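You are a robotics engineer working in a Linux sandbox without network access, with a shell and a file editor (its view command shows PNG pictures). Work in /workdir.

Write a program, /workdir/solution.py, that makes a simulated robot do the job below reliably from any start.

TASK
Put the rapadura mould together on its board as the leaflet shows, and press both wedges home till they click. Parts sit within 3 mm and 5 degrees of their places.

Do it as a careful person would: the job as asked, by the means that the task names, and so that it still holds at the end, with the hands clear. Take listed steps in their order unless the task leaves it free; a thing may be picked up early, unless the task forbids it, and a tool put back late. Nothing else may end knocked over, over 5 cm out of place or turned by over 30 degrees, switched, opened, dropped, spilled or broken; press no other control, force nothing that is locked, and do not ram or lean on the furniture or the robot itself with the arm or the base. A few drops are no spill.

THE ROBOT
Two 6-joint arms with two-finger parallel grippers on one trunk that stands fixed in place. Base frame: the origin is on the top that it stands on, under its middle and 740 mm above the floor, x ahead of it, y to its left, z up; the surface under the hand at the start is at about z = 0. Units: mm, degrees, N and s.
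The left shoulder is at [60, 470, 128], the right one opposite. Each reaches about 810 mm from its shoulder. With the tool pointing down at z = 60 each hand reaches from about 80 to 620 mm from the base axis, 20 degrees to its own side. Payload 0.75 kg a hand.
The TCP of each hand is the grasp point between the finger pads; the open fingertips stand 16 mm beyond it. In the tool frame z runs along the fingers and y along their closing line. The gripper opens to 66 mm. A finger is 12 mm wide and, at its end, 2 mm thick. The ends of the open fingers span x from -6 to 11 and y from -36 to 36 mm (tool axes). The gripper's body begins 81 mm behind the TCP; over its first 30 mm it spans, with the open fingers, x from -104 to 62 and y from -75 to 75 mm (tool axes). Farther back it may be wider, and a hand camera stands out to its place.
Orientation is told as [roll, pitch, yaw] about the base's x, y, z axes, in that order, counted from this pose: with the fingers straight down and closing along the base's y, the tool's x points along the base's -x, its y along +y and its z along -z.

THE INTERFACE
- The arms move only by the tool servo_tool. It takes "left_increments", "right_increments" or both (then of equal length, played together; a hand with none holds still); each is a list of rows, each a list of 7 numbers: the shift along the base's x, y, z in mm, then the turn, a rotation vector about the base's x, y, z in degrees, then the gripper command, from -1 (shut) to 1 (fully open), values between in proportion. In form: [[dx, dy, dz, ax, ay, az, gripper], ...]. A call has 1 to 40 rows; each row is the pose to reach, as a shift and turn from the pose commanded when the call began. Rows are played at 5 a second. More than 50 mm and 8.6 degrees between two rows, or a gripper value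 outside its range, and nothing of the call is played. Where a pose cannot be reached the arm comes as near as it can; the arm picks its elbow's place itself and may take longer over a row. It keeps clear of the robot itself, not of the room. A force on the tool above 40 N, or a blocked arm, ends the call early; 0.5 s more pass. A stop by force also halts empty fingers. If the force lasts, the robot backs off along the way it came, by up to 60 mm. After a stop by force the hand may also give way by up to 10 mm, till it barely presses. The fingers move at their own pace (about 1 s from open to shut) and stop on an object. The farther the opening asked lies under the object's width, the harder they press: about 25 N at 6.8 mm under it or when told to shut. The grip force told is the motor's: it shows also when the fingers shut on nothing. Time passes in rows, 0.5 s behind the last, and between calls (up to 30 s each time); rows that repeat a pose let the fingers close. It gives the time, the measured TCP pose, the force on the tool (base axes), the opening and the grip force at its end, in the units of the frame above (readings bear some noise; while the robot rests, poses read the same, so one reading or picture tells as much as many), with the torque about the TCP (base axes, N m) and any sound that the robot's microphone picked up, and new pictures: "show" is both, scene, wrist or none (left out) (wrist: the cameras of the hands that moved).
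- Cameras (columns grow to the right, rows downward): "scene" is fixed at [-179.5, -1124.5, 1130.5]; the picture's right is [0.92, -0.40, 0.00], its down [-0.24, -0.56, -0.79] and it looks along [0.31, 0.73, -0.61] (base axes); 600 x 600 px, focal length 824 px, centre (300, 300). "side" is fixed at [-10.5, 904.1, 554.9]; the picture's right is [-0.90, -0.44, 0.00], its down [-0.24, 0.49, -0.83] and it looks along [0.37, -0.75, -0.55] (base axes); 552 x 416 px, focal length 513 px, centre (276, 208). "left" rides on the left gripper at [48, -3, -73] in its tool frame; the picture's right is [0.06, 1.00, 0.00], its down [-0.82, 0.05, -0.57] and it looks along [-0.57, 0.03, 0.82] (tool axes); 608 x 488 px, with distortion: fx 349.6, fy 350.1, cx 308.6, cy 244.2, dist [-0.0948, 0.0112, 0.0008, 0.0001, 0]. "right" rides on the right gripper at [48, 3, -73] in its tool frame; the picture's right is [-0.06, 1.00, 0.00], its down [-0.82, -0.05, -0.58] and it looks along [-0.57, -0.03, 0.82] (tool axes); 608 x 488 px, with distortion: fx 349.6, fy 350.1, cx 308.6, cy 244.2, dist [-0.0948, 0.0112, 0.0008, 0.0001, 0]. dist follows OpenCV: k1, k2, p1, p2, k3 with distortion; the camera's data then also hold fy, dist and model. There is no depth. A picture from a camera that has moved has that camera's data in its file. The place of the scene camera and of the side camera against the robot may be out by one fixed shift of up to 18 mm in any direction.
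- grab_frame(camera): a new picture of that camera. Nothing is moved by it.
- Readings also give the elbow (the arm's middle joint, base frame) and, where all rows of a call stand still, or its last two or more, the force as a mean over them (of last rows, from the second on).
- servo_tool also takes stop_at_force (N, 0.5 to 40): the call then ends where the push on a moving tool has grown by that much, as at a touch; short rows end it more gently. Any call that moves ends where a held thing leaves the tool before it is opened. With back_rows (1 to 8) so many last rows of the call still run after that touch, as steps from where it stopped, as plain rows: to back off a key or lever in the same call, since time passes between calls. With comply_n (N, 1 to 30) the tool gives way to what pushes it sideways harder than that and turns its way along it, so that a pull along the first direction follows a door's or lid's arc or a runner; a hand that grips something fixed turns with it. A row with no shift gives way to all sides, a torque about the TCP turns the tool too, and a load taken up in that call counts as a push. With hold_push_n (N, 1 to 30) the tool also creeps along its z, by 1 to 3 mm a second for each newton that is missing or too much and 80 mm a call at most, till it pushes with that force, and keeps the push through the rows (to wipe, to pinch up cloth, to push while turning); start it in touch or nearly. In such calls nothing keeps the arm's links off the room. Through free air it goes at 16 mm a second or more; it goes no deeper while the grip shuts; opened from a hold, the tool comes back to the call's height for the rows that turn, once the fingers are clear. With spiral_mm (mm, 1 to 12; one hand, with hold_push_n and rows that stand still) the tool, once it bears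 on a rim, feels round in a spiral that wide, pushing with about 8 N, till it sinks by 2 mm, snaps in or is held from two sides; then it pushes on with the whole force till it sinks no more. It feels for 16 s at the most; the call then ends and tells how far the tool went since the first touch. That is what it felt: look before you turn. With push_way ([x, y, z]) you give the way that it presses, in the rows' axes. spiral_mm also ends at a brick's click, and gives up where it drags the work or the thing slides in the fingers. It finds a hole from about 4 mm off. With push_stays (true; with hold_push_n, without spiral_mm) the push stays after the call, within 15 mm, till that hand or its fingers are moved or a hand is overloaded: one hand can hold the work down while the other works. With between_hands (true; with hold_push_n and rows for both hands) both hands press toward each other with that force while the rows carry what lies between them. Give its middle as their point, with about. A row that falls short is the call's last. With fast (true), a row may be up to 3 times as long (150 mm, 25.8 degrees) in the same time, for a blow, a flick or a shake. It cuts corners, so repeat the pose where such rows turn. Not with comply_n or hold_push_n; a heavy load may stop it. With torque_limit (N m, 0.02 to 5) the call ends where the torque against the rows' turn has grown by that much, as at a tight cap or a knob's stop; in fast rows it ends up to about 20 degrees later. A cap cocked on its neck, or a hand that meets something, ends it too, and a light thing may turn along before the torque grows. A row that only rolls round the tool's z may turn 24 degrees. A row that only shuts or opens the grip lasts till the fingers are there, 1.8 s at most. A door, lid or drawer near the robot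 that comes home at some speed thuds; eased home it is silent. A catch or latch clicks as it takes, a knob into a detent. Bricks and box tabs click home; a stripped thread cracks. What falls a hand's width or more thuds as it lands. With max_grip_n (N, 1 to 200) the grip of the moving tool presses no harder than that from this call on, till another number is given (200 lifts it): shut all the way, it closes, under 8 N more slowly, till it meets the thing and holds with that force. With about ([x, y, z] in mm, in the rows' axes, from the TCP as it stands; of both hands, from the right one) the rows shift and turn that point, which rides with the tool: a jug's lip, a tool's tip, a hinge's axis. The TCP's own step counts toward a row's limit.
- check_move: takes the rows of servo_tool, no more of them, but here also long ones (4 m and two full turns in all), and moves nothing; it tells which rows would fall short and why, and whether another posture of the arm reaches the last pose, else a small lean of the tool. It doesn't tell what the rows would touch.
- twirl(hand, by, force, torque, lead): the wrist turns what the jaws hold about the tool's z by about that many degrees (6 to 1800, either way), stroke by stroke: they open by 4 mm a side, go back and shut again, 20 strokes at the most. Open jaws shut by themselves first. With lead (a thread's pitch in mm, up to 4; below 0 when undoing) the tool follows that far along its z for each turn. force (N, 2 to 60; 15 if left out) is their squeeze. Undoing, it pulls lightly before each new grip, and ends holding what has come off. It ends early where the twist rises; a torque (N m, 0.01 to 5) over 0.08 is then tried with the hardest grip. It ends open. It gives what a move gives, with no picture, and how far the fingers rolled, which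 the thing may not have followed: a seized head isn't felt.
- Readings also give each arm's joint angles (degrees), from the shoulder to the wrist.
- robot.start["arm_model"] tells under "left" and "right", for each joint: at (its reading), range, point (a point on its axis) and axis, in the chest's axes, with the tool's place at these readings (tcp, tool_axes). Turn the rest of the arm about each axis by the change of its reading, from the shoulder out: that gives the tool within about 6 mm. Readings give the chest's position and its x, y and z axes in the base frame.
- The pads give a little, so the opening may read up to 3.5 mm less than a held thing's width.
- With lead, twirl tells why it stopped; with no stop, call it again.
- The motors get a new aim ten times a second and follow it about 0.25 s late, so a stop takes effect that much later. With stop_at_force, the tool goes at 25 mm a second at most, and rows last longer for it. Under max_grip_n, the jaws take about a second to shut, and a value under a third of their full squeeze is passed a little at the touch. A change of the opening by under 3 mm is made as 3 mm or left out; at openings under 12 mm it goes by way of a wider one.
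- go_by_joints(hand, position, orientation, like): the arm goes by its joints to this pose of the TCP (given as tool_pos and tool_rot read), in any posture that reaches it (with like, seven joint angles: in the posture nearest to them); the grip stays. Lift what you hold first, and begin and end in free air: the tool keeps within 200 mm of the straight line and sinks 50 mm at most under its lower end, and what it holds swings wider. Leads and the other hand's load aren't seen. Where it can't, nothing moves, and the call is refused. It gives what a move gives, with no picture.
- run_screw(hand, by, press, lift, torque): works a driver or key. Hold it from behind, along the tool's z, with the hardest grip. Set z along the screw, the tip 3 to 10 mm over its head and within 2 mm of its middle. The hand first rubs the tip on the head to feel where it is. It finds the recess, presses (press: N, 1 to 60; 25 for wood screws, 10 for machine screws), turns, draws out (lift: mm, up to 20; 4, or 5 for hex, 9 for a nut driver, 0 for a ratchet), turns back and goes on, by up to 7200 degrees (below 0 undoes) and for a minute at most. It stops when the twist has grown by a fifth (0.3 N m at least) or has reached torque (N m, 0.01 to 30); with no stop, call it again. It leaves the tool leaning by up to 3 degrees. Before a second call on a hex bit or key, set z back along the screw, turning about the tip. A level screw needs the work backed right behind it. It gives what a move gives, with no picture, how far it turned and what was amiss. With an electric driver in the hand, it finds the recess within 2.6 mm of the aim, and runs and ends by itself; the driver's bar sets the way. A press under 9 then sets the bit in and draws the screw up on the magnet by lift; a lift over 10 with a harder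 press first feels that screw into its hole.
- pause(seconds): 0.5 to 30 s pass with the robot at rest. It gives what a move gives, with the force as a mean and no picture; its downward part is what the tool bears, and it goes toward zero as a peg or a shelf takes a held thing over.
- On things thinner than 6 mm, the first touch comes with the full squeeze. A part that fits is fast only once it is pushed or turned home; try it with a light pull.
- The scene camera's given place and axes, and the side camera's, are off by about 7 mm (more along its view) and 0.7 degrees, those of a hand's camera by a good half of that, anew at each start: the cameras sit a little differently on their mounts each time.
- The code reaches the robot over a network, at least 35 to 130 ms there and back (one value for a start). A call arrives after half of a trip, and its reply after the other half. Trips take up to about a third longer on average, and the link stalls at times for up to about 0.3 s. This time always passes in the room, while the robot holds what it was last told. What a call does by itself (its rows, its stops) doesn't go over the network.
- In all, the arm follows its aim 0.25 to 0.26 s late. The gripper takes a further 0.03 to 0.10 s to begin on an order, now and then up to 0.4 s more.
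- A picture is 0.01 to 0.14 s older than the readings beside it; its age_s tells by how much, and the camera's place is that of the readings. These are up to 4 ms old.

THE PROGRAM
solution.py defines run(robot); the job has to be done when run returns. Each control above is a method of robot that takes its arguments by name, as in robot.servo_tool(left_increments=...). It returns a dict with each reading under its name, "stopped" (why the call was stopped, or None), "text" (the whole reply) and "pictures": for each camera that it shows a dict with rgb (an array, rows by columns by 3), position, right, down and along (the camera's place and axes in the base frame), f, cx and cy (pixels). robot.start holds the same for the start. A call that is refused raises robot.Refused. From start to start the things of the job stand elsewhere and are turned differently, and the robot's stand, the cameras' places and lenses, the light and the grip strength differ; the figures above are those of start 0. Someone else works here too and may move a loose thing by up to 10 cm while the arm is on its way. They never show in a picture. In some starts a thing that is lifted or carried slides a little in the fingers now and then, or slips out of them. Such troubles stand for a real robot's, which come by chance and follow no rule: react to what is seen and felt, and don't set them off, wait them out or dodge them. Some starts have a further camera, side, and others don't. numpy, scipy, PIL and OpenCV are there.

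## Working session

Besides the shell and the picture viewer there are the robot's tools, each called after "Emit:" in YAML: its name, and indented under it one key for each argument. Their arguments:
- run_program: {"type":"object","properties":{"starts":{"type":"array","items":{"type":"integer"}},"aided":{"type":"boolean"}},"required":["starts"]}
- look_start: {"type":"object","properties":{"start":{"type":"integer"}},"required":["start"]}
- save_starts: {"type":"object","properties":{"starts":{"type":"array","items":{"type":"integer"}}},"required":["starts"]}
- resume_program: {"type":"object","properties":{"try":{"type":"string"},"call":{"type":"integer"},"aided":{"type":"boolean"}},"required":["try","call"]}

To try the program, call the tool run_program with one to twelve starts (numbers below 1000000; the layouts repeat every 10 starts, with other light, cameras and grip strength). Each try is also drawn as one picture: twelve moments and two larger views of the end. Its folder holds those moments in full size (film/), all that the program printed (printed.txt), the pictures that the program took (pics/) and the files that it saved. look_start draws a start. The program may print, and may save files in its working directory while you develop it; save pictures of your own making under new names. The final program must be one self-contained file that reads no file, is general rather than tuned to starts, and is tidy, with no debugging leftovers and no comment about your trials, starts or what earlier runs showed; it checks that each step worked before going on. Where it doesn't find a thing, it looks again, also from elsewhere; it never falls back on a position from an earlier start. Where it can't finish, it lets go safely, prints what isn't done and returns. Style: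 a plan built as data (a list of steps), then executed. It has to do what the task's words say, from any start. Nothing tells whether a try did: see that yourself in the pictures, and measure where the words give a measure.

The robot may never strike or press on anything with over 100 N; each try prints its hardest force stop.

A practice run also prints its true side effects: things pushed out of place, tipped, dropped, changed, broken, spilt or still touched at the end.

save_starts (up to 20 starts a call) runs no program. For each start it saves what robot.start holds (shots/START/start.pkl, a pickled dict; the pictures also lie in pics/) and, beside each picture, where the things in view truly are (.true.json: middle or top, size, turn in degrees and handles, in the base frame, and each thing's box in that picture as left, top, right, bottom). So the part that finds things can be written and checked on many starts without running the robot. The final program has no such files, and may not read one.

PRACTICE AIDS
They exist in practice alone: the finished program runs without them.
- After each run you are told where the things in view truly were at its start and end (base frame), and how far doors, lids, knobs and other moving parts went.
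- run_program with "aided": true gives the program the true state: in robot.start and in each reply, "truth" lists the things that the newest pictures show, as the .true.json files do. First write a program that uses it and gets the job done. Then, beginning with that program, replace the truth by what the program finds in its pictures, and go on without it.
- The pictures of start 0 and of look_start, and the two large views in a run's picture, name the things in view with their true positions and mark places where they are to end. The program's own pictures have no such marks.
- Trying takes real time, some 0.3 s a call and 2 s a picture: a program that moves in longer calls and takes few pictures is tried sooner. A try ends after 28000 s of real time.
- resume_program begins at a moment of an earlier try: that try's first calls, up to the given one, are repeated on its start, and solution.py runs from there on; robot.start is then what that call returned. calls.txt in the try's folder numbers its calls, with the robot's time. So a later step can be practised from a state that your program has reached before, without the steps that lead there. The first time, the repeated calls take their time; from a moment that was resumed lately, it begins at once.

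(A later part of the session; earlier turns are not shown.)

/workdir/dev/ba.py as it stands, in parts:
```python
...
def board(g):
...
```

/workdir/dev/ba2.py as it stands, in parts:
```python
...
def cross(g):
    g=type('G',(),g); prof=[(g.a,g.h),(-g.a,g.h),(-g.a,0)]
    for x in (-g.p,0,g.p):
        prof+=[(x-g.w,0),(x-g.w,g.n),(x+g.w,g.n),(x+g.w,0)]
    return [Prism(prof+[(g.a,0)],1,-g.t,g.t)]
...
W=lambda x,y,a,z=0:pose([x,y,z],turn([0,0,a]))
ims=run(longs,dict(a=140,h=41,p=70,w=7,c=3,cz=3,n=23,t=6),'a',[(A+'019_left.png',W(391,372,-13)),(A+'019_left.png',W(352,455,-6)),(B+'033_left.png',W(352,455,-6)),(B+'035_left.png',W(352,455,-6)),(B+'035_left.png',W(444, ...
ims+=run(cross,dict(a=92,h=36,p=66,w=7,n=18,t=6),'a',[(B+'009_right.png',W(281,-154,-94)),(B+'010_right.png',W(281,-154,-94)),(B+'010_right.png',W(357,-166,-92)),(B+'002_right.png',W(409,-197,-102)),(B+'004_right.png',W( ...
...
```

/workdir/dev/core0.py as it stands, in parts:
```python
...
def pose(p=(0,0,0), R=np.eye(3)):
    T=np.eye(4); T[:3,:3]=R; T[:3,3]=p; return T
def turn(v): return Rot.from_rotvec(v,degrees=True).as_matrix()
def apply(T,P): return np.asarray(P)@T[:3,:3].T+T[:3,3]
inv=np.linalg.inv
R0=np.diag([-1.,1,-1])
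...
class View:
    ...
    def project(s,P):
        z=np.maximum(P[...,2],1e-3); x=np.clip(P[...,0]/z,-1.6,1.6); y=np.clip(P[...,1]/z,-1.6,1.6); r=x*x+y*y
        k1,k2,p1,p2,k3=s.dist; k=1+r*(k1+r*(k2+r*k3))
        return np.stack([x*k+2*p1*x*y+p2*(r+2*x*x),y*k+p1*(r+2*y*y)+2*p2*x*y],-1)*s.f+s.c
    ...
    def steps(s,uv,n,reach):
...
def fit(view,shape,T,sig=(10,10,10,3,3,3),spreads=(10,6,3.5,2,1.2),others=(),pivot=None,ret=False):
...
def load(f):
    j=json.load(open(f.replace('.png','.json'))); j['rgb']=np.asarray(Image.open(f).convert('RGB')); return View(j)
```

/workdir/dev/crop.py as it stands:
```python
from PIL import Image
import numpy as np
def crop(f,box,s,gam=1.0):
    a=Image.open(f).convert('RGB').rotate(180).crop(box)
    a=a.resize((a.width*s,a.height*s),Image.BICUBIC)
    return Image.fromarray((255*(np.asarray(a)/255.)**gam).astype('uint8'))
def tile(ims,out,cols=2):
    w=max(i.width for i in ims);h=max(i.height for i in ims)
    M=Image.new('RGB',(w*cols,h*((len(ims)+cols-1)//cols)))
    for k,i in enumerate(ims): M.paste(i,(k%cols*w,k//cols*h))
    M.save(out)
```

View /workdir/v/m.png

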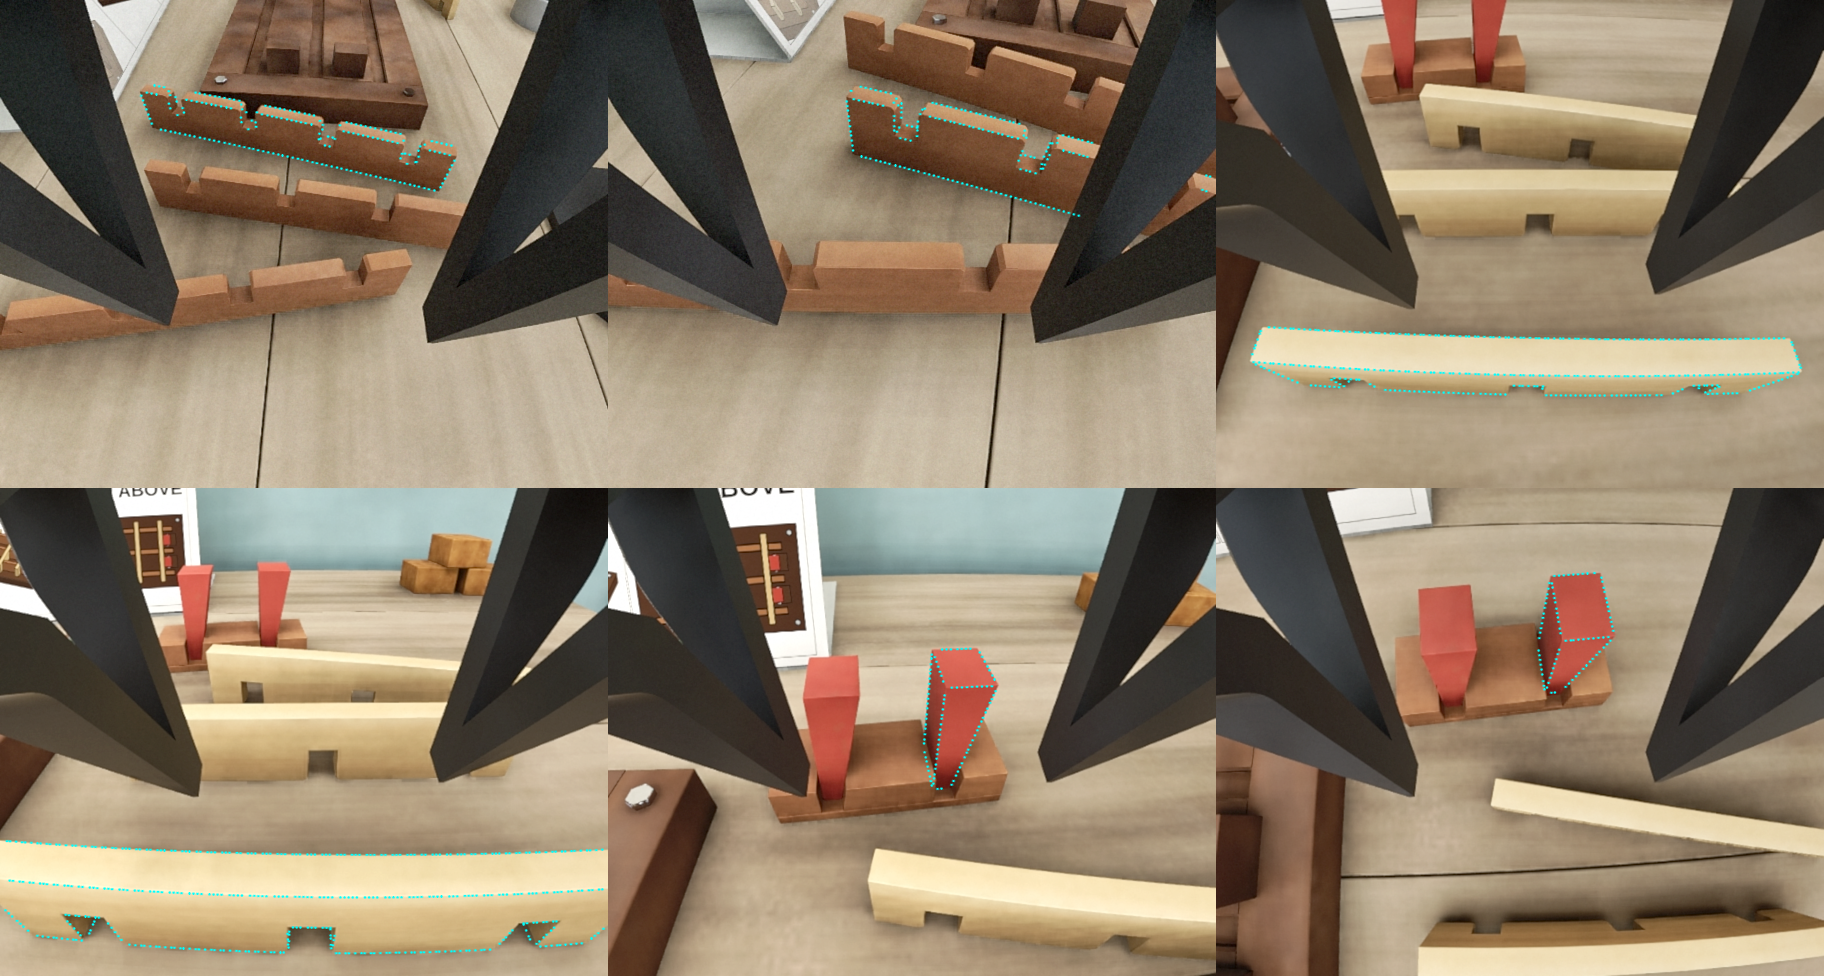

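```bash
cd /workdir; cat > dev/kin.py <<'EOF'
import sys; sys.path.insert(0,'dev')
from core0 import *
import pickle
def rpy2R(r): return Rot.from_euler('xyz',r,degrees=True).as_matrix()@R0
class Chain:
    def __init__(s,m,chest=(0,0,128.)):
        k=[0,1,3,4,5,6]; s.at=np.array(m['at'])[k]; s.pt=np.array(m['point'])[k]+chest; s.ax=np.array(m['axis'])[k]; s.ax/=np.linalg.norm(s.ax,axis=1)[:,None]
        s.tool=pose(np.array(m['tcp'])+chest,Rot.from_matrix(np.array(m['tool_axes']).T).as_matrix()); s.rng=np.array(m['range'])[k]
    def fk(s,q,jac=False):
        T=np.eye(4); A=[];P=[]
        for a,p,d in zip(s.ax,s.pt,q-s.at):
            A.append(T[:3,:3]@a);P.append(apply(T,p)); R=turn(a*d); T=T@pose(p-R@p,R)
        T=T@s.tool
        if not jac: return T
        A=np.array(A);P=np.array(P)
        return T,np.vstack([np.cross(A,T[:3,3]-P).T*np.pi/180,A.T])
    def ik(s,T,q):
        q=np.array(q,float)
        for i in range(30):
            C,J=s.fk(q,True); e=np.r_[T[:3,3]-C[:3,3],Rot.from_matrix(T[:3,:3]@C[:3,:3].T).as_rotvec(degrees=True)]
            dq=np.linalg.solve(J.T@J+1e-4*np.eye(6),J.T@e); q+=dq*min(1,15/max(np.abs(dq).max(),1e-9))
            if np.abs(dq).max()<1e-4: break
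        return q
def tool(o,side): return pose(o[side+'_tool_pos'],rpy2R(o[side+'_tool_rot']))
def joints(o,side): return np.array(o[side+'_joint angles'])[[0,1,3,4,5,6]]
np.set_printoptions(suppress=True,linewidth=220,precision=2)
if __name__=='__main__':
    S=pickle.load(open('shots/0/start.pkl','rb')); log=pickle.load(open('runs/003_start0/log.pkl','rb'))
    C={s:Chain(S['arm_model'][s]) for s in ('left','right')}; prev={s:joints(S,s) for s in C}
    for o in log[:36]:
        s,p,r,g=o['cmd']; q=joints(o,s); T,J=C[s].fk(q,True); qm=C[s].ik(tool(o,s),q); qc=C[s].ik(pose(p,rpy2R(r)),q)
        tau=J[:3].T@np.array(o[s+'_wrist_force'])*180/np.pi/1000+J[3:].T@np.array(o[s+'_wrist_torque'])
        print(s[0],'fkerr',np.round(T[:3,3]-o[s+'_tool_pos'],1),'moved',np.round(qm-prev[s]).astype(int),'lag',qc-qm,'tau',tau); prev[s]=qm
EOF
python3 dev/kin.py
```

```text
r fkerr [-0.1  0.2 -0.2] moved [-15 -26  33   0  -7 -15] lag [-0.41 -0.46  0.62  0.03 -1.08 -0.61] tau [ 0.04  0.12 -1.9  -0.02 -1.32  0.  ]
r fkerr [ 0.3 -0.1  0.6] moved [  7  26 -14   0 -13   7] lag [-0.03  1.92 -2.4   0.    0.62 -0.13] tau [ 0.01  0.2   1.67 -0.07  1.37 -0.06]
r fkerr [ 0.  -0.1 -0.5] moved [-1  4  0  0 -3 -1] lag [-0.35  2.38 -3.06 -0.    0.81 -0.55] tau [0.22 0.39 2.31 0.05 1.84 0.  ]
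r fkerr [-0.1  0.4  0.2] moved [  2  -2   7 -11 -14   6] lag [ 0.14 -0.39 -1.41 -0.49  0.45  0.5 ] tau [-0.17 -0.1  -2.15 -0.19 -1.51  0.02]
r fkerr [-0.4  0.3  0.1] moved [ -9  21 -40  24  42 -10] lag [-0.13  2.04 -3.07  0.15  1.46  0.43] tau [ 0.83  1.38  2.81 -0.03  2.31 -0.  ]
r fkerr [-0.   0.7  0.6] moved [ -10  -16   30  -12  -26 -102] lag [ 0.43 -2.49  1.83 -1.06 -2.75  0.6 ] tau [ 0.5  -0.57 -2.91  0.18 -2.06  0.01]
r fkerr [-0.4  0.3 -0.3] moved [ 25 -19  33  -1 -16 115] lag [-0.03 -0.28 -0.32 -0.02 -0.54 -0.02] tau [-0.14 -0.1  -2.43 -0.   -1.48  0.01]
r fkerr [-0.2 -0.4 -0.2] moved [  8  -4  11 -22 -14  21] lag [ 0.37 -0.09 -0.31 -0.32 -0.25  0.9 ] tau [ 0.52  0.42 -1.74 -0.05 -1.19 -0.02]
r fkerr [ 0.4 -0.1  0.1] moved [ -10   25  -53   23   36 -113] lag [ 0.38  0.42 -0.25 -1.1  -1.03  0.54] tau [ 0.02  0.92  2.71 -0.01  1.91  0.02]
r fkerr [ 0.2 -0.  -0.1] moved [  3  13 -14   0   1   3] lag [ 0.57  0.14 -0.13 -1.16 -0.97  0.91] tau [-0.19  1.73  3.15 -0.13  2.32 -0.  ]
r fkerr [-0.1 -0.1 -0.1] moved [ 2 -5 12 -1 -6 33] lag [ 1.97 -1.52 -0.59 -0.3  -0.3   1.21] tau [-3.82 -0.71 -2.39 -1.39 -1.8  -0.14]
r fkerr [-0.1 -0.2 -0. ] moved [ 1  0  0 -2  3 19] lag [ 5.87  0.73 -4.18  2.19 -1.91 27.14] tau [-0.19 -0.61 -2.02 -0.07 -1.48  0.04]
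r fkerr [-0.4  0.2 -0.2] moved [-25 -43  42   0   1  -5] lag [ 9.15 -5.    2.83  2.15 -2.88 30.75] tau [ 0.26  0.49 -1.71  0.2  -1.57  0.04]
l fkerr [-0.  -0.1 -0.4] moved [ -4   2  10   1 -13 -94] lag [ 0.35  0.27  0.52 -0.98 -1.02  0.24] tau [-0.01 -0.76 -1.15  0.05 -0.14  0.04]
l fkerr [-0.4 -0.2 -0.3] moved [  9  12   9   0 -20   9] lag [ 0.63  0.96  0.08 -0.95 -1.09  1.04] tau [ 0.04 -1.2  -1.31  0.03 -0.14 -0.01]
l fkerr [-0.2 -0.1  0.2] moved [ 5 -3  6  0 -2  5] lag [ 0.64 -0.96  0.02 -0.87 -0.73  1.15] tau [-0.14 -0.05 -2.29 -0.11 -1.33 -0.06]
l fkerr [-0.3 -0.   0. ] moved [ -6   9 -15   0   4  -6] lag [ 0.25  0.71 -1.11 -0.93 -0.25  0.42] tau [ 0.34  0.29  2.46  0.11  1.44 -0.02]
l fkerr [-0.2 -0.2  0.3] moved [12  5 -5  0  0 12] lag [ 0.7   0.84 -0.78 -0.91 -0.51  1.06] tau [-0.15  0.68  2.45 -0.04  1.29 -0.01]
l fkerr [ 0.   0.1 -0.3] moved [  7  12 -23   0  10   7] lag [ 0.62  0.5  -1.25 -0.92  0.27  0.82] tau [ 0.21  1.33  3.37  0.09  2.1  -0.  ]
l fkerr [ 0.1 -0.2  0. ] moved [ 4  0  0  0 -1 34] lag [ 0.31  0.05 -0.94 -0.89  0.51  0.6 ] tau [-0.18 -0.77 -0.87 -0.04 -0.3   0.  ]
l fkerr [-0.2 -0.  -0.2] moved [ 4  2 -4 -1  1 64] lag [-0.21  0.53 -1.39  0.37  0.84 -0.18] tau [0.01 1.09 2.9  0.11 1.89 0.01]
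l fkerr [0.6 0.3 0.2] moved [ -4   6 -12   0   5  -4] lag [-0.2   1.16 -2.53  0.42  1.3  -0.34] tau [0.08 1.41 3.2  0.12 2.26 0.03]
l fkerr [ 0.4 -0.1 -0.2] moved [-16 -38  61   0 -22 -16] lag [-0.34 -0.19 -0.35  0.27 -0.29 -0.56] tau [ 0.13 -0.14 -2.34  0.04 -1.28  0.01]
l fkerr [-0.2 -0.1  0.2] moved [-5  5 -8  0  2 -5] lag [-0.41  1.32 -1.68  0.25  0.69 -0.53] tau [0.09 0.56 2.57 0.01 1.28 0.  ]
l fkerr [0.4 0.2 0.5] moved [ 0 -2 -9  0 13  0] lag [-0.38 -0.84 -1.    0.23  0.36 -0.53] tau [-0.04  1.45  1.01 -0.07 -0.23 -0.03]
l fkerr [ 0.1 -0.4  0.2] moved [ -49    5    5    1  -10 -129] lag [ 0.31  0.52 -0.41 -1.04 -1.89  0.45] tau [-0.    0.55  2.09  0.04  1.29  0.04]
l fkerr [-0.1 -0.2 -0.2] moved [-1 -8 12  0 -4 -1] lag [ 0.36 -1.47  1.13 -0.97 -2.05  0.55] tau [ 0.18 -0.28 -2.37  0.14 -1.26 -0.01]
l fkerr [ 0.2 -0.2  0.4] moved [  6   3 -19   0  14  99] lag [ 0.39  0.67 -0.91 -0.61  0.37  0.64] tau [-0.03  0.98  2.83 -0.02  1.29 -0.01]
l fkerr [0.2 0.2 0.2] moved [  0   5   8   0 -14   0] lag [ 0.3   0.63  0.02 -0.53  0.07  0.54] tau [-0.12 -0.96 -1.11 -0.02 -0.16  0.  ]
l fkerr [-0.   0.3 -0.2] moved [ 0  3  3  0 -7  0] lag [ 0.3   0.94 -0.46 -0.56  0.24  0.51] tau [ 0.3  -0.88 -0.74  0.15  0.04 -0.01]
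l fkerr [ 0.5 -0.   0.6] moved [0 0 0 0 0 0] lag [ 0.36  0.87 -0.53 -0.57  0.29  0.38] tau [-0.25 -1.75 -1.12 -0.03 -0.11  0.04]
l fkerr [0.1 0.1 0.4] moved [ 0 -5 -8  0 16  0] lag [ 0.31 -1.05 -0.99 -0.53  0.06  0.28] tau [-0.03  1.83  1.36  0.06 -0.17  0.04]
l fkerr [-0.1  0.2 -0.2] moved [ 38  -6   7   0  -2 -20] lag [ 0.36  0.41 -1.04 -0.62  0.14  0.27] tau [-0.5   1.    2.11 -0.22  0.78  0.03]
l fkerr [0.  0.2 0.3] moved [ 17  17 -23   0   6 -28] lag [ 0.46 -0.24 -0.17 -1.09 -0.38  0.64] tau [-0.29  1.41  3.13 -0.17  1.55  0.03]
l fkerr [ 0.1 -0.  -0.2] moved [ 0  1  1  0 -2  0] lag [ 0.41  0.25  1.16 -1.11 -1.49  0.64] tau [-0.18 -6.8  -4.46 -0.07  0.17 -0.  ]
l fkerr [ 0.2 -0.1  0. ] moved [ -5   9 -13   0   4  -4] lag [ 0.21 -0.46 -0.32 -1.08 -0.16  0.16] tau [0.13 1.45 3.02 0.07 1.64 0.02]
```

```bash
cd /workdir; cat > dev/exp_base.py <<'EOF'
import numpy as np, pickle
from scipy.spatial.transform import Rotation as Rot
R0=np.diag([-1.,1,-1])
def pose(p=(0,0,0), R=np.eye(3)):
    T=np.eye(4); T[:3,:3]=R; T[:3,3]=p; return T
def turn(v): return Rot.from_rotvec(v,degrees=True).as_matrix()
def apply(T,P): return np.asarray(P)@T[:3,:3].T+T[:3,3]
EOF
sed -n '/^def rpy2R/,/^def joints/p' dev/kin.py >> dev/exp_base.py
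cat >> dev/exp_base.py <<'EOF'
class Arm:
    def __init__(s,robot,side,log):
        s.r=robot; s.side=side; s.log=log; s.o=robot.start
        s.C=Chain(robot.start['arm_model'][side]); s.T=tool(robot.start,side); s.T[:3,:3]=R0; s.g=1.
    def play(s,Ts,tag='',**kw):
        rows=[[*map(float,T[:3,3]-s.T[:3,3]),*map(float,Rot.from_matrix(T[:3,:3]@s.T[:3,:3].T).as_rotvec(degrees=True)),s.g] for T in Ts]
        s.o=s.r.servo_tool(**{s.side+'_increments':rows},**kw); s.T=Ts[-1]
        s.o['cmd']=(s.side,s.T,tag); s.log.append(s.o)
        if s.o['stopped']: print(s.o['stopped'])
    def go(s,p,rpy,**kw):
        R=rpy2R(rpy); d=np.array(p,float)-s.T[:3,3]; rv=Rot.from_matrix(R@s.T[:3,:3].T).as_rotvec(degrees=True)
        n=max(1,int(np.ceil(max(np.linalg.norm(d)/40,np.linalg.norm(rv)/7))))
        s.play([pose(s.T[:3,3]+d*k/n,turn(rv*k/n)@s.T[:3,:3]) for k in range(1,n+1)],'go',**kw)
EOF
cat dev/exp_base.py > solution.py; cat >> solution.py <<'EOF'
def run(robot):
    log=[]
    L=Arm(robot,'left',log); R=Arm(robot,'right',log)
    R.go([300,-300,250],[0,0,0])
    def test(A,p,rpy,pics):
        A.go(p,rpy); q=A.C.ik(A.T,joints(A.o,A.side))
        u=np.array([.2,.3,.4,.3,.4,.3])*np.array([1,-1,1,1,1,1])
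        for k in list(range(1,9))+list(range(7,-9,-1))+list(range(-7,3)):
            A.play([A.C.fk(q+u*k)],'step',show='wrist' if pics and k%2==0 else 'none')
        A.o=robot.pause(seconds=3); A.o['cmd']=(A.side,A.T,'pause'); log.append(A.o)
        A.go(p,rpy)
    test(L,[370,220,130],[0,0,-90],True)
    test(L,[370,60,130],[0,0,0],True)
    L.go([370,350,200],[0,0,0])
    test(R,[370,-50,130],[0,0,90],True)
    pickle.dump((robot.start,log),open('log.pkl','wb'))
EOF
```

```text
(no output)
```

Emit:
run_program:
  starts: [0,13]

```text
start 0: the program ran to its end; ended at 110 s after 113 calls; force stops 0; side effects: none; picture: runs/004_start0/film.png
truly, at the start (base frame, mm): long slat middle [391.0, 372.0, 21.0], turned -13.0 degrees; long slat middle [352.0, 455.0, 21.0], turned -6.0 degrees; long slat middle [444.0, 538.0, 21.0], turned 13.0 degrees; cross slat middle [191.0, -52.0, 18.0], turned -72.0 degrees; cross slat middle [281.0, -154.0, 18.0], turned -94.0 degrees; cross slat middle [357.0, -166.0, 18.0], turned -92.0 degrees; cross slat middle [409.0, -197.0, 18.0], turned -102.0 degrees; wedge middle [493.0, -91.0, 37.0], turned -86.0 degrees; wedge middle [497.0, -145.0, 37.0], turned -86.0 degrees; wedge holder middle [495.0, -112.0, 11.0], turned -86.0 degrees; leaflet middle [687.0, 148.0, 133.0], turned -86.0 degrees
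truly, at the end (base frame, mm): long slat middle [391.0, 372.0, 21.0], turned -13.0 degrees; long slat middle [352.0, 455.0, 21.0], turned -6.0 degrees; long slat middle [444.0, 538.0, 21.0], turned 13.0 degrees; cross slat middle [191.0, -52.0, 18.0], turned -72.0 degrees; cross slat middle [281.0, -154.0, 18.0], turned -94.0 degrees; cross slat middle [357.0, -166.0, 18.0], turned -92.0 degrees; cross slat middle [409.0, -197.0, 18.0], turned -102.0 degrees; wedge middle [493.0, -91.0, 37.0], turned -86.0 degrees; wedge middle [497.0, -145.0, 37.0], turned -86.0 degrees; wedge holder middle [495.0, -112.0, 11.0], turned -86.0 degrees; leaflet middle [687.0, 148.0, 133.0], turned -86.0 degrees

start 13: the program ran to its end; ended at 107 s after 113 calls; force stops 0; side effects: none; picture: runs/004_start13/film.png
truly, at the start (base frame, mm): long slat middle [328.0, 348.0, 21.0], turned -1.0 degrees; long slat middle [459.0, 423.0, 21.0], turned 8.0 degrees; long slat middle [437.0, 539.0, 21.0], turned 10.0 degrees; cross slat middle [211.0, -189.0, 18.0], turned -114.0 degrees; cross slat middle [337.0, -159.0, 18.0], turned -80.0 degrees; cross slat middle [409.0, -191.0, 18.0], turned -91.0 degrees; cross slat middle [461.0, -138.0, 18.0], turned -87.0 degrees; wedge middle [520.0, -37.0, 37.0], turned -99.0 degrees; wedge middle [512.0, -90.0, 37.0], turned -99.0 degrees; wedge holder middle [517.0, -58.0, 11.0], turned -99.0 degrees; leaflet middle [694.0, 76.0, 133.0], turned -95.0 degrees
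truly, at the end (base frame, mm): long slat middle [328.0, 348.0, 21.0], turned -1.0 degrees; long slat middle [459.0, 423.0, 21.0], turned 8.0 degrees; long slat middle [437.0, 539.0, 21.0], turned 10.0 degrees; cross slat middle [211.0, -189.0, 18.0], turned -114.0 degrees; cross slat middle [337.0, -159.0, 18.0], turned -80.0 degrees; cross slat middle [409.0, -191.0, 18.0], turned -91.0 degrees; cross slat middle [461.0, -138.0, 18.0], turned -87.0 degrees; wedge middle [520.0, -37.0, 37.0], turned -99.0 degrees; wedge middle [512.0, -90.0, 37.0], turned -99.0 degrees; wedge holder middle [517.0, -58.0, 11.0], turned -99.0 degrees; leaflet middle [694.0, 76.0, 133.0], turned -95.0 degrees
```

```bash
cd /workdir; cat > dev/an1.py <<'EOF'
from kin import *
from ba import board
GB=pickle.load(open('dev/ba.pkl','rb'))[0]
from PIL import ImageDraw
M=Image.new('RGB',(1500,1200),'white'); D=ImageDraw.Draw(M)
row=0
for run in ('runs/004_start0','runs/004_start13'):
    S,log=pickle.load(open(run+'/log.pkl','rb')); C={s:Chain(S['arm_model'][s]) for s in ('left','right')}
    segs=[];cur=[]
    for o in log:
        if o['cmd'][2]=='go':
            if len(cur)>1: segs.append(cur)
            cur=[o]
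        else: cur.append(o)
    for seg in segs:
        s=seg[0]['cmd'][0]; qc=np.array([C[s].ik(o['cmd'][1],joints(o,s)) for o in seg]); qm=np.array([C[s].ik(tool(o,s),joints(o,s)) for o in seg])
        lag=qc-qm; print(run,s,qm[0],'\n  lag max',lag.max(0),'min',lag.min(0),'half',(lag.max(0)-lag.min(0))/2,'pause',qm[-1]-qm[-2])
        for j in range(6):
            ox,oy=125+250*j,100+200*row; D.line([ox-120,oy,ox+120,oy],'gray'); D.line([ox,oy-95,ox,oy+95],'gray')
            P=[(ox+(a-qc[0,j])*35,oy-(b-qc[0,j])*25) for a,b in zip(qc[:,j],qm[:,j])]; D.line(P,'blue')
            for p in P: D.ellipse([p[0]-2,p[1]-2,p[0]+2,p[1]+2],'red')
        row+=1
M.save('v/m.png')
EOF
python3 dev/an1.py
```

```text
runs/004_start0 left [ 38.98   9.47  95.98   0.09  74.73 -50.59] 
  lag max [ 0.32  0.5   0.77  0.16 -0.13  0.71] min [-0.14 -1.68 -0.86 -0.6  -1.25 -0.56] half [0.23 1.09 0.82 0.38 0.56 0.63] pause [ 0.13 -0.14  0.23 -0.08 -0.03  0.05]
runs/004_start0 left [52.79 32.9  60.88 -0.05 86.69 52.25] 
  lag max [0.13 0.5  0.58 0.58 0.35 0.61] min [-0.38 -2.16 -1.14 -0.3  -1.41 -0.5 ] half [0.26 1.33 0.86 0.44 0.88 0.55] pause [ 0.02 -0.14  0.14  0.08  0.05  0.01]
runs/004_start0 right [ 53.27  34.76  56.86   0.61  89.25 -36.08] 
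  lag max [ 0.48  0.59  1.79 -0.18 -0.83  0.73] min [-0.08 -2.73 -0.6  -0.8  -2.37 -0.39] half [0.28 1.66 1.2  0.31 0.77 0.56] pause [ 0.08 -0.13  0.06  0.01  0.07  0.09]
runs/004_start13 left [ 38.77   9.77  95.33   0.29  75.32 -51.16] 
  lag max [ 0.54  0.25  0.99  0.03 -0.49  0.79] min [-0.07 -1.74 -0.29 -0.69 -1.61 -0.  ] half [0.31 1.   0.64 0.36 0.56 0.39] pause [ 0.1  -0.13  0.22 -0.01  0.04  0.01]
runs/004_start13 left [52.88 32.94 60.73  0.03 86.86 52.52] 
  lag max [0.19 0.37 0.93 0.57 0.23 0.4 ] min [-0.4  -2.26 -0.92 -0.12 -1.11 -0.5 ] half [0.3  1.31 0.92 0.34 0.67 0.45] pause [ 0.07 -0.11  0.04 -0.06  0.15  0.07]
runs/004_start13 right [ 53.22  35.03  55.95   0.37  90.22 -36.42] 
  lag max [ 0.53  0.34  2.14 -0.16 -1.43  0.84] min [-0.02 -2.33  0.28 -0.86 -2.63 -0.06] half [0.28 1.33 0.93 0.35 0.6  0.45] pause [ 0.   -0.12  0.02  0.08  0.16  0.01]
```

View /workdir/v/m.png

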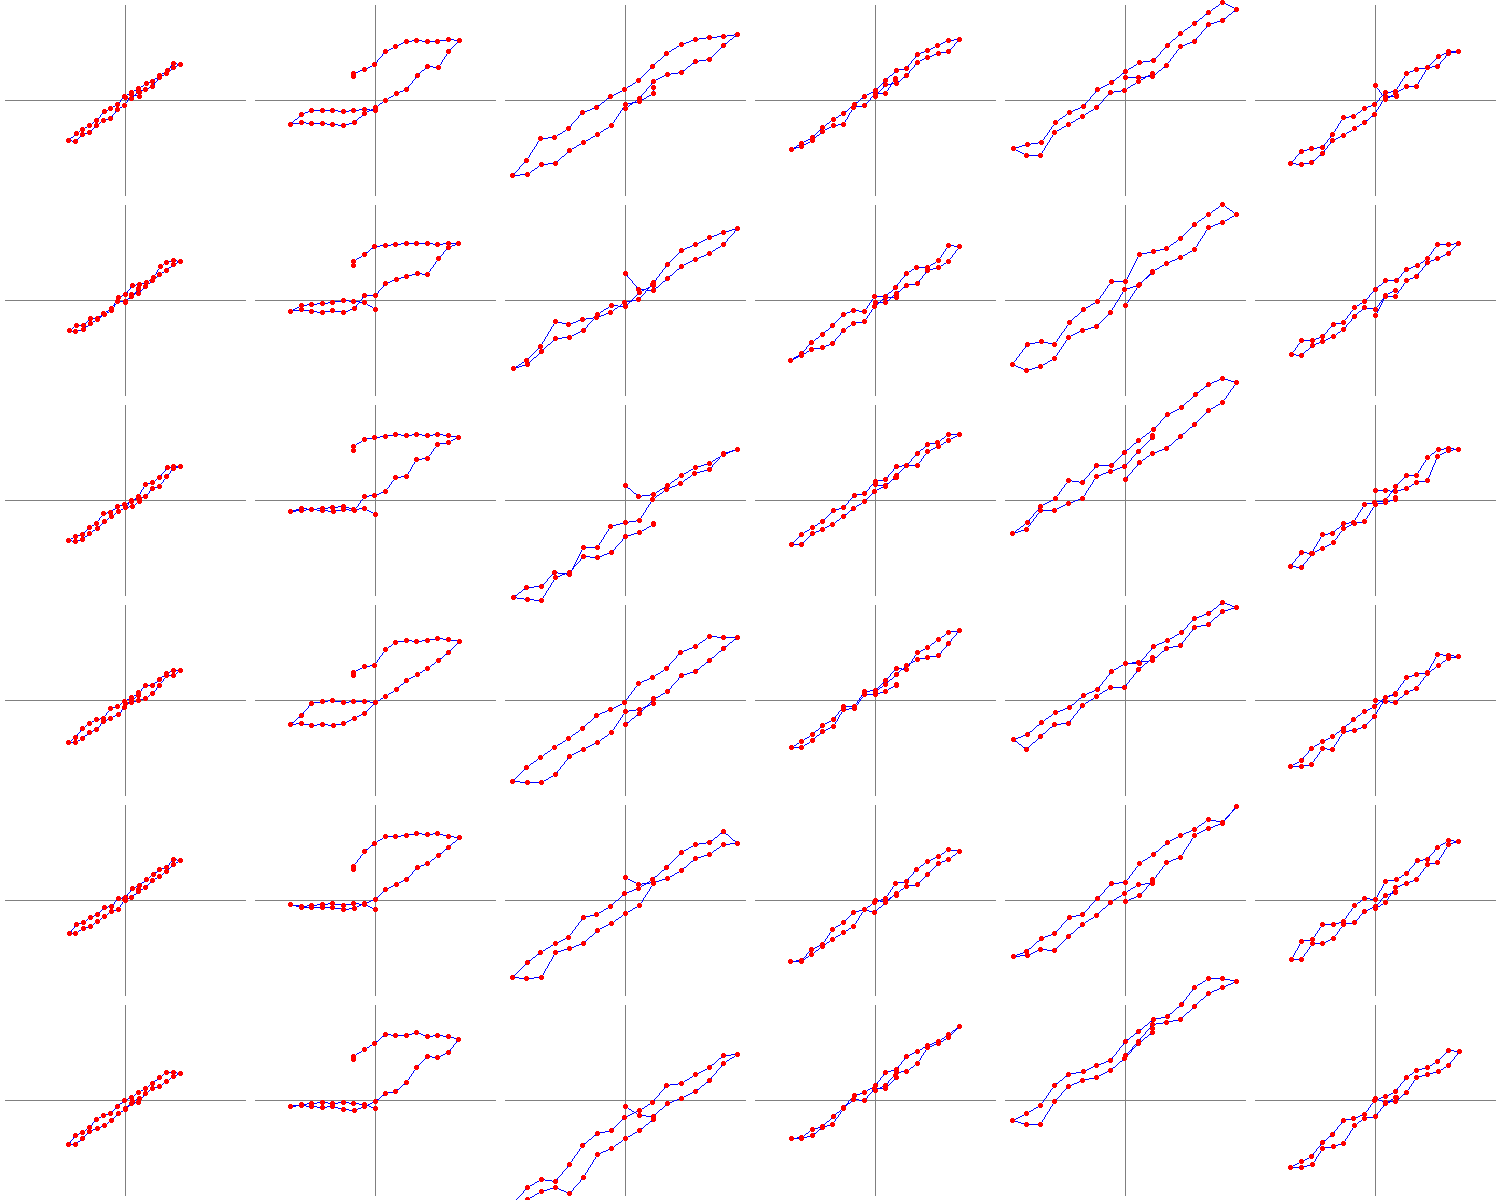

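```bash
cd /workdir; cat > dev/an2.py <<'EOF'
from kin import *
from ba import board
GB=pickle.load(open('dev/ba.pkl','rb'))[0]; B=board(GB)
Tb=pose([369.2,155.7,0],turn([0,0,-89.4]))
S,log=pickle.load(open('runs/004_start0/log.pkl','rb')); C={s:Chain(S['arm_model'][s]) for s in ('left','right')}
for o in log[38:74]:
    s=o['cmd'][0]; q=joints(o,s); qc=C[s].ik(o['cmd'][1],q); x=''
    if o['pictures']:
        v=View(o['pictures'][s]); T,sc,H=fit(v,B,inv(v.pose)@Tb,spreads=(16,12,8,5,3,2,1.2)); Cw=Tb@inv(T)@inv(v.pose)@tool(o,s)
        x=f'{sc:.2f} {C[s].ik(Cw,q)-C[s].ik(tool(o,s),q)} {Cw[:3,3]-o[s+"_tool_pos"]}'
    print(np.round(qc,1),np.round(qc-q,1),x)
EOF
python3 dev/an2.py
```

```text
[52.9 33.3 59.8  0.  86.9 52.9] [ 0.1  0.4 -1.1  0.   0.2  0.6] 
[53.1 33.  60.2  0.3 87.3 53.2] [ 0.  -0.2  0.   0.4 -0.2  0.2] 
[53.3 32.7 60.6  0.6 87.7 53.5] [ 0.1 -0.5  0.4  0.3 -0.3  0.5] 0.71 [-0.31  0.19  0.5  -2.05 -0.98  0.16] [ 8.78  4.73 -4.27]
[53.5 32.4 61.   0.9 88.1 53.8] [ 0.1 -0.8  0.3  0.3 -0.2  0.2] 
[53.7 32.1 61.4  1.2 88.5 54.1] [ 0.  -1.1  0.3  0.5 -0.1  0.3] 0.33 [-1.35  4.95 -9.4  -0.38  8.89  0.8 ] [12.72  5.13  5.4 ]
[53.9 31.8 61.8  1.5 88.9 54.4] [ 0.  -1.4  0.4  0.3 -0.1 -0. ] 
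[54.1 31.5 62.2  1.8 89.3 54.7] [ 0.  -1.7  0.6  0.5 -0.6  0.2] 0.29 [-2.92  2.27 -7.54  2.48  9.93 -1.75] [ 9.6  15.03 21.25]
[54.3 31.2 62.6  2.1 89.7 55. ] [ 0.  -2.   0.7  0.5 -0.4  0.3] 
[54.5 30.9 63.   2.4 90.1 55.3] [ 0.1 -2.   0.4  0.2 -0.3  0.2] 0.32 [-2.63  1.37 -6.23  2.36  8.92 -1.4 ] [ 7.31 14.12 22.7 ]
[54.3 31.2 62.6  2.1 89.7 55. ] [-0.1 -1.7  0.  -0.1 -0.9 -0.1] 
[54.1 31.5 62.2  1.8 89.3 54.7] [-0.3 -1.4 -0.1  0.1 -1.  -0.4] 0.32 [-2.53  1.35 -6.09  2.22  8.82 -1.41] [ 6.83 14.31 21.94]
[53.9 31.8 61.8  1.5 88.9 54.4] [-0.3 -1.1 -0.2  0.1 -1.1 -0.2] 
[53.7 32.1 61.4  1.2 88.5 54.1] [-0.1 -0.8 -0.4 -0.1 -0.8 -0.1] 0.33 [ -5.1    4.29 -11.52   5.09  13.49  -3.97] [18.54 19.95 25.19]
[53.5 32.4 61.   0.9 88.1 53.8] [-0.1 -0.5 -0.2 -0.2 -0.9 -0.3] 
[53.3 32.7 60.6  0.6 87.7 53.5] [-0.2 -0.3  0.2  0.1 -1.2 -0.1] 0.71 [-0.35  0.11  0.65 -2.03 -0.98  0.12] [ 8.73  5.32 -4.31]
[53.1 33.  60.2  0.3 87.3 53.2] [-0.4 -0.4  0.3  0.1 -1.4 -0.4] 
[52.9 33.3 59.8  0.  86.9 52.9] [-0.2 -0.2  0.1 -0.2 -0.8 -0.4] 0.69 [-0.34  0.1   0.68 -2.04 -1.07  0.16] [ 8.74  5.19 -4.32]
[52.7 33.6 59.4 -0.3 86.5 52.6] [-0.3 -0.4  0.1  0.1 -1.2 -0.2] 
[52.5 33.9 59.  -0.6 86.1 52.3] [-0.1 -0.1 -0.3 -0.2 -0.6 -0.3] 0.70 [-0.32  0.09  0.61 -2.03 -1.05  0.16] [ 8.68  5.04 -3.84]
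[52.3 34.2 58.6 -0.9 85.7 52. ] [ 0.  -0.1 -0.4 -0.4 -0.9  0.1] 
[52.1 34.5 58.2 -1.2 85.3 51.7] [ 0.   0.2 -0.7 -0.2 -0.6 -0.1] 0.70 [-0.34  0.19  0.45 -2.   -0.94  0.17] [ 8.86  4.99 -3.75]
[51.9 34.8 57.8 -1.5 84.9 51.4] [-0.2  0.5 -1.1 -0.1 -0.3 -0. ] 
[51.7 35.1 57.4 -1.8 84.5 51.1] [-0.2  0.2 -0.6 -0.1 -0.7 -0.1] 0.69 [-0.33  0.23  0.34 -1.9  -0.84  0.2 ] [ 8.57  4.73 -3.58]
[51.5 35.4 57.  -2.1 84.1 50.8] [-0.4 -0.  -0.3  0.  -1.1 -0.4] 
[51.3 35.7 56.6 -2.4 83.7 50.5] [-0.4  0.1 -0.5  0.  -0.6 -0.2] 0.32 [ 2.87 -0.22 -3.64 -5.64  6.6   3.38] [-11.04   3.26  22.58]
[51.5 35.4 57.  -2.1 84.1 50.8] [-0.2 -0.2 -0.2  0.2  0.   0.2] 
[51.7 35.1 57.4 -1.8 84.5 51.1] [ 0.  -0.5 -0.3  0.1  0.2  0.1] 0.33 [ 4.53 -2.18  1.24 -8.63  2.46  5.99] [-16.04   2.34  16.4 ]
[51.9 34.8 57.8 -1.5 84.9 51.4] [-0.1 -0.8 -0.4  0.3  0.3  0.2] 
[52.1 34.5 58.2 -1.2 85.3 51.7] [ 0.  -1.1 -0.1  0.4 -0.1  0.3] 0.70 [-0.37  0.24  0.35 -2.05 -0.88  0.06] [ 9.28  5.23 -3.66]
[52.3 34.2 58.6 -0.9 85.7 52. ] [ 0.  -1.4  0.   0.3  0.   0.3] 
[52.5 33.9 59.  -0.6 86.1 52.3] [ 0.  -1.6 -0.2  0.3  0.2 -0. ] 0.73 [-0.34  0.22  0.43 -2.01 -0.97  0.14] [ 8.98  4.91 -4.01]
[52.7 33.6 59.4 -0.3 86.5 52.6] [-0.1 -1.9 -0.2  0.5  0.1  0.1] 
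[52.9 33.3 59.8  0.  86.9 52.9] [ 0.1 -2.1  0.2  0.3 -0.4  0.4] 0.74 [-0.32  0.12  0.65 -2.05 -1.1   0.17] [ 8.7   5.11 -4.35]
[53.1 33.  60.2  0.3 87.3 53.2] [ 0.1 -2.2  0.2  0.2 -0.3  0.2] 
[53.3 32.7 60.6  0.6 87.7 53.5] [ 0.  -2.2  0.3  0.4 -0.3  0.3] 0.25 [ 3.24 -4.32  7.92 -6.16 -5.8   5.07] [-11.91   4.5   -1.86]
[53.3 32.7 60.6  0.6 87.7 53.5] [-0.1 -2.   0.1  0.4 -0.4  0.3] 
```

```bash
cd /workdir; cat > dev/an3.py <<'EOF'
from kin import *
from crop import *
S,log=pickle.load(open('runs/004_start0/log.pkl','rb'))
n=0
for o in log:
    s=o['cmd'][0]
    if o['pictures']:
        n+=1
        if n%8==0:
            v=View(o['pictures'][s]); X=inv(tool(o,s))@v.pose; print(s,X[:3,3],Rot.from_matrix(X[:3,:3]).as_rotvec(degrees=True))
B='runs/003_start0/pics/'
tile([crop(B+f,(0,0,608,488),1,.45) for f in ('032_left.png','036_left.png','053_left.png','002_right.png')],'v/m.png',2)
EOF
python3 dev/an3.py
```

```text
left [ 47.93  -2.47 -71.95] [-28.03 -26.49  83.62]
left [ 48.21  -2.62 -72.39] [-28.06 -26.5   83.59]
left [ 47.48  -2.65 -72.32] [-27.96 -26.41  83.67]
left [ 47.58  -2.49 -72.19] [-28.01 -26.39  83.59]
right [ 47.7    2.19 -73.12] [-26.9  -28.44  90.3 ]
right [ 47.64   2.92 -72.81] [-26.9 -28.5  90.2]
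```

View /workdir/v/m.png

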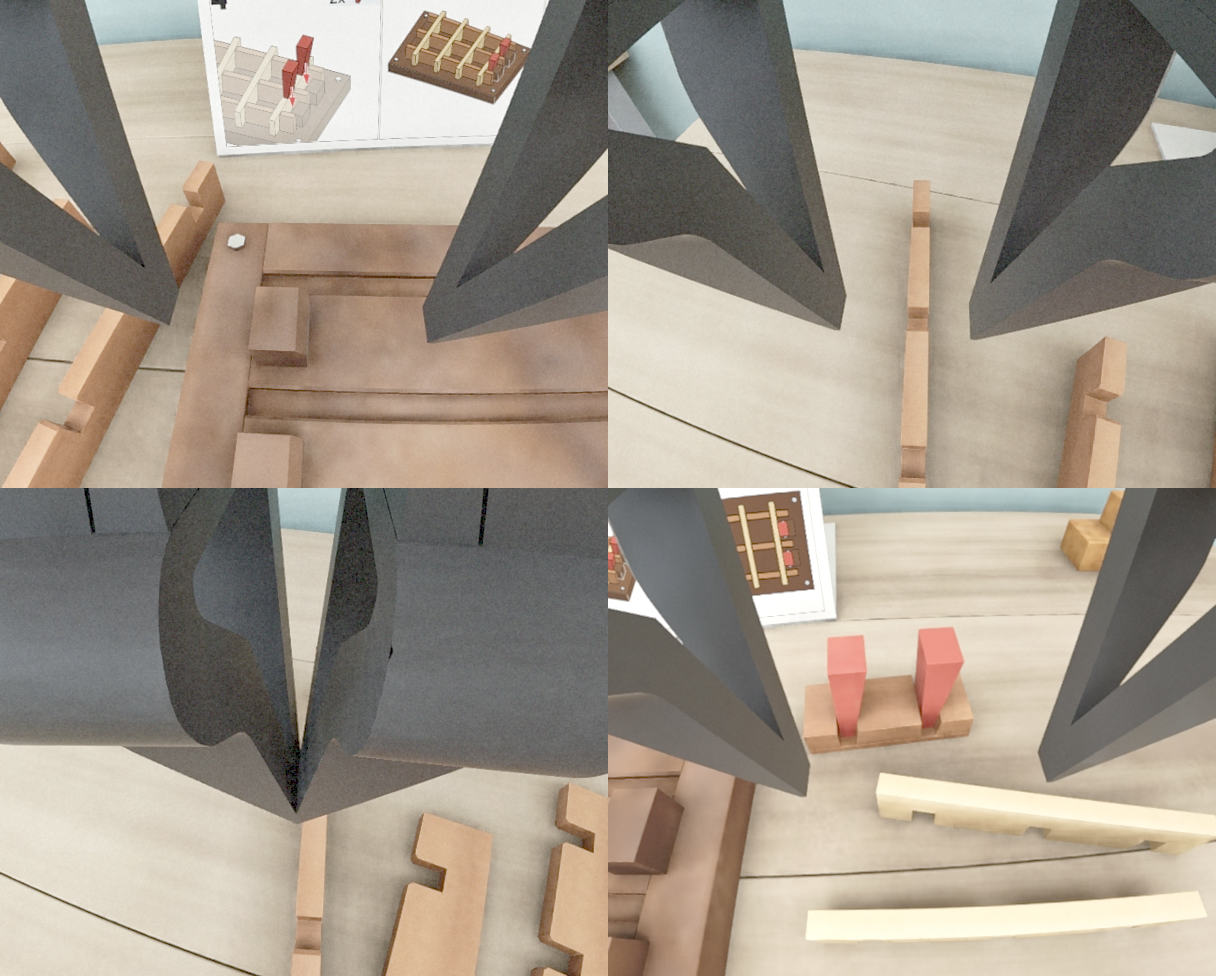

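```bash
cd /workdir; cat > dev/fing.py <<'EOF'
from kin import *
from crop import *
from scipy.optimize import least_squares
def nominal(side):
    Xs=[]
    for s in range(20):
        S=pickle.load(open(f'shots/{s}/start.pkl','rb')); Xs.append(inv(tool(S,side))@View(S['pictures'][side]).pose)
    P=np.array([X[:3,3] for X in Xs]); R=Rot.from_matrix([X[:3,:3] for X in Xs]); print(side,P.mean(0),P.std(0),R.mean().as_rotvec(degrees=True),R.as_rotvec(degrees=True).std(0))
    return pose(P.mean(0),R.mean().as_matrix())
X0={s:nominal(s) for s in ('left','right')}
B='runs/003_start0/pics/'
v=load(B+'032_left.png')
obs={66:[[(170,325),(178,292),(87,0),(0,262)],[(427,342),(422,305),(550,0),(607,302)]],33:[[(232,329),(238,295),(175,0),(0,242)],[(363,339),(361,303),(447,0),(607,283)]]}
def fpts(g,op,sg): return (g+[0,op/2,0])*[1,sg,1]
def ld(v,X,P,Q,uv):
    c=v.project(apply(inv(X),P+(Q-P)*np.linspace(-.2,1.6,400)[:,None])); d=np.linalg.norm(c-uv,axis=1); k=min(d.argmin(),398); t=c[k+1]-c[k]; t/=np.linalg.norm(t); return t[0]*(uv-c[k])[1]-t[1]*(uv-c[k])[0]
def res(x):
    g=x[:12].reshape(4,3); X=X0['left']@pose(x[12:15],turn(x[15:18])); o=[]
    for op in obs:
        for sg,uv in zip((1,-1),obs[op]):
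            uv=np.array([607,487])-np.array(uv); P=fpts(g,op,sg); c=v.project(apply(inv(X),P[:2])); o+=list((c-uv[:2]).ravel())+[ld(v,X,P[1],P[2],uv[2]),ld(v,X,P[0],P[3],uv[3])]
    return np.r_[o,x[12:15]/3,x[15:18]/.4,g[2,2]+40,g[3,2]+30]
r=least_squares(res,np.r_[6,0,16,-6,0,16,-25,3,-40,25,20,-30,np.zeros(6)]); print(r.x,r.fun)
g=r.x[:12].reshape(4,3)
items=[]
for s in range(20):
    S=pickle.load(open(f'shots/{s}/start.pkl','rb'))
    for side in X0: items.append((View(S['pictures'][side]),65.9,(s,side)))
items+=[(load(B+f),op,(0,'left')) for f,op in (('032_left.png',65.9),('036_left.png',33),('038_left.png',33),('052_left.png',33.3),('035_left.png',65.9))]
ids=sorted({i[2] for i in items}); off=np.zeros((len(ids),6))
def spts(g,op):
    P=[];Dn=[]
    for sg in (1,-1):
        A,B_,C,D=fpts(g,op,sg)
        for a,b,n in ((A,B_,6),(B_,C,20),(A,D,20)):
            f=np.linspace(.12 if n==6 else .04,.88,n)[:,None]; P.append(a+(b-a)*f); Dn.append(np.tile((b-a)/np.linalg.norm(b-a),(n,1)))
    return np.vstack(P),np.vstack(Dn)
for sp in (25,16,10,6,4,2,1.5,1.2):
    ms=[]
    for v,op,i in items:
        X=X0[i[1]]@pose(off[ids.index(i),:3],turn(off[ids.index(i),3:])); P,Dn=spts(g,op); uv=v.project(apply(inv(X),P)); t=v.project(apply(inv(X),P+.1*Dn))-uv; t/=np.linalg.norm(t,axis=1)[:,None]; n=np.stack([-t[:,1],t[:,0]],1)
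        o,gr=v.steps(uv,n,int(2.5*sp+1)); w=gr**2/(gr**2+.15**2)*np.exp(-.5*(o/sp)**2); k=w.argmax(1); ok=(uv>5).all(1)&(uv<[602,482]).all(1)
        ms.append((uv+o[np.arange(len(k)),k][:,None]*n,n,w.max(1)*ok))
    def res(x):
        g=x[:12].reshape(4,3); f=x[12:].reshape(-1,6); o=[]
        for (v,op,i),(tg,n,w) in zip(items,ms):
            k=ids.index(i); X=X0[i[1]]@pose(f[k,:3],turn(f[k,3:])); o.append(((v.project(apply(inv(X),spts(g,op)[0]))-tg)*n).sum(1)*np.sqrt(w)/sp)
        return np.r_[np.concatenate(o),(f/[2.5,2.5,2.5,.4,.4,.4]).ravel(),100*(g[2,2]+40),100*(g[3,2]+30)]
    x=np.r_[g.ravel(),off.ravel()]; r0=res(x); J=np.stack([(res(x+1e-3*e)-r0)/1e-3 for e in np.eye(len(x))],1); x=x-np.linalg.solve(J.T@J+1e-6*np.eye(len(x)),J.T@r0)
    g=x[:12].reshape(4,3); off=x[12:].reshape(-1,6)
print(g, off.std(0), off.mean(0)); print(np.array([m[2].mean() for m in ms])); print(off[:6])
# root line
X=X0['left']@pose(off[0,:3],turn(off[0,3:]))
for uv in [(123,258),(0,257),(465,279),(607,288)]:
    r=cv2.undistortPoints(np.array([[[607.-uv[0],487-uv[1]]]]),np.array([[349.6,0,308.1],[0,350.1,243.7],[0,0,1]]),v.dist)[0,0]; d=X[:3,:3]@np.r_[r,1]; print(X[:3,3]+d*(-40-X[2,3])/d[2])
EOF
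python3 dev/fing.py
```

```text
left [ 47.62  -2.89 -71.9 ] [0.36 0.41 0.18] [-28.07 -26.44  83.62] [0.08 0.07 0.07]
right [ 47.67   2.78 -72.76] [0.38 0.25 0.38] [-26.86 -28.53  90.2 ] [0.08 0.05 0.05]
[ 15.69   0.42  14.31   6.53  -0.08  12.54 -12.56   4.97 -40.     7.15  84.17 -30.     0.02   0.    -0.    -0.     0.37  -0.51] [-0.    0.39 -0.73  1.3   1.23 -0.28  0.19 -0.1  -0.73 -1.38  1.06  0.12  0.58 -0.69 -0.14 -0.03 -1.14  0.94  0.3   0.34  0.09  0.07 -1.04  0.64  0.01  0.   -0.   -0.    0.92 -1.29  0.   -0.  ]
[[nan nan nan]
 [nan nan nan]
 [nan nan nan]
 [nan nan nan]] [nan nan nan nan nan nan] [nan nan nan nan nan nan]
[0. 0. 0. 0. 0. 0. 0. 0. 0. 0. 0. 0. 0. 0. 0. 0. 0. 0. 0. 0. 0. 0. 0. 0. 0. 0. 0. 0. 0. 0. 0. 0. 0. 0. 0. 0. 0. 0. 0. 0. 0. 0. 0. 0. 0.]
[[nan nan nan nan nan nan]
 [nan nan nan nan nan nan]
 [nan nan nan nan nan nan]
 [nan nan nan nan nan nan]
 [nan nan nan nan nan nan]
 [nan nan nan nan nan nan]]
[nan nan nan]
[nan nan nan]
[nan nan nan]
[nan nan nan]/workdir/dev/fing.py:41: RuntimeWarning: invalid value encountered in divide
  X=X0[i[1]]@pose(off[ids.index(i),:3],turn(off[ids.index(i),3:])); P,Dn=spts(g,op); uv=v.project(apply(inv(X),P)); t=v.project(apply(inv(X),P+.1*Dn))-uv; t/=np.linalg.norm(t,axis=1)[:,None]; n=np.stack([-t[:,1],t[:,0]],1)
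```

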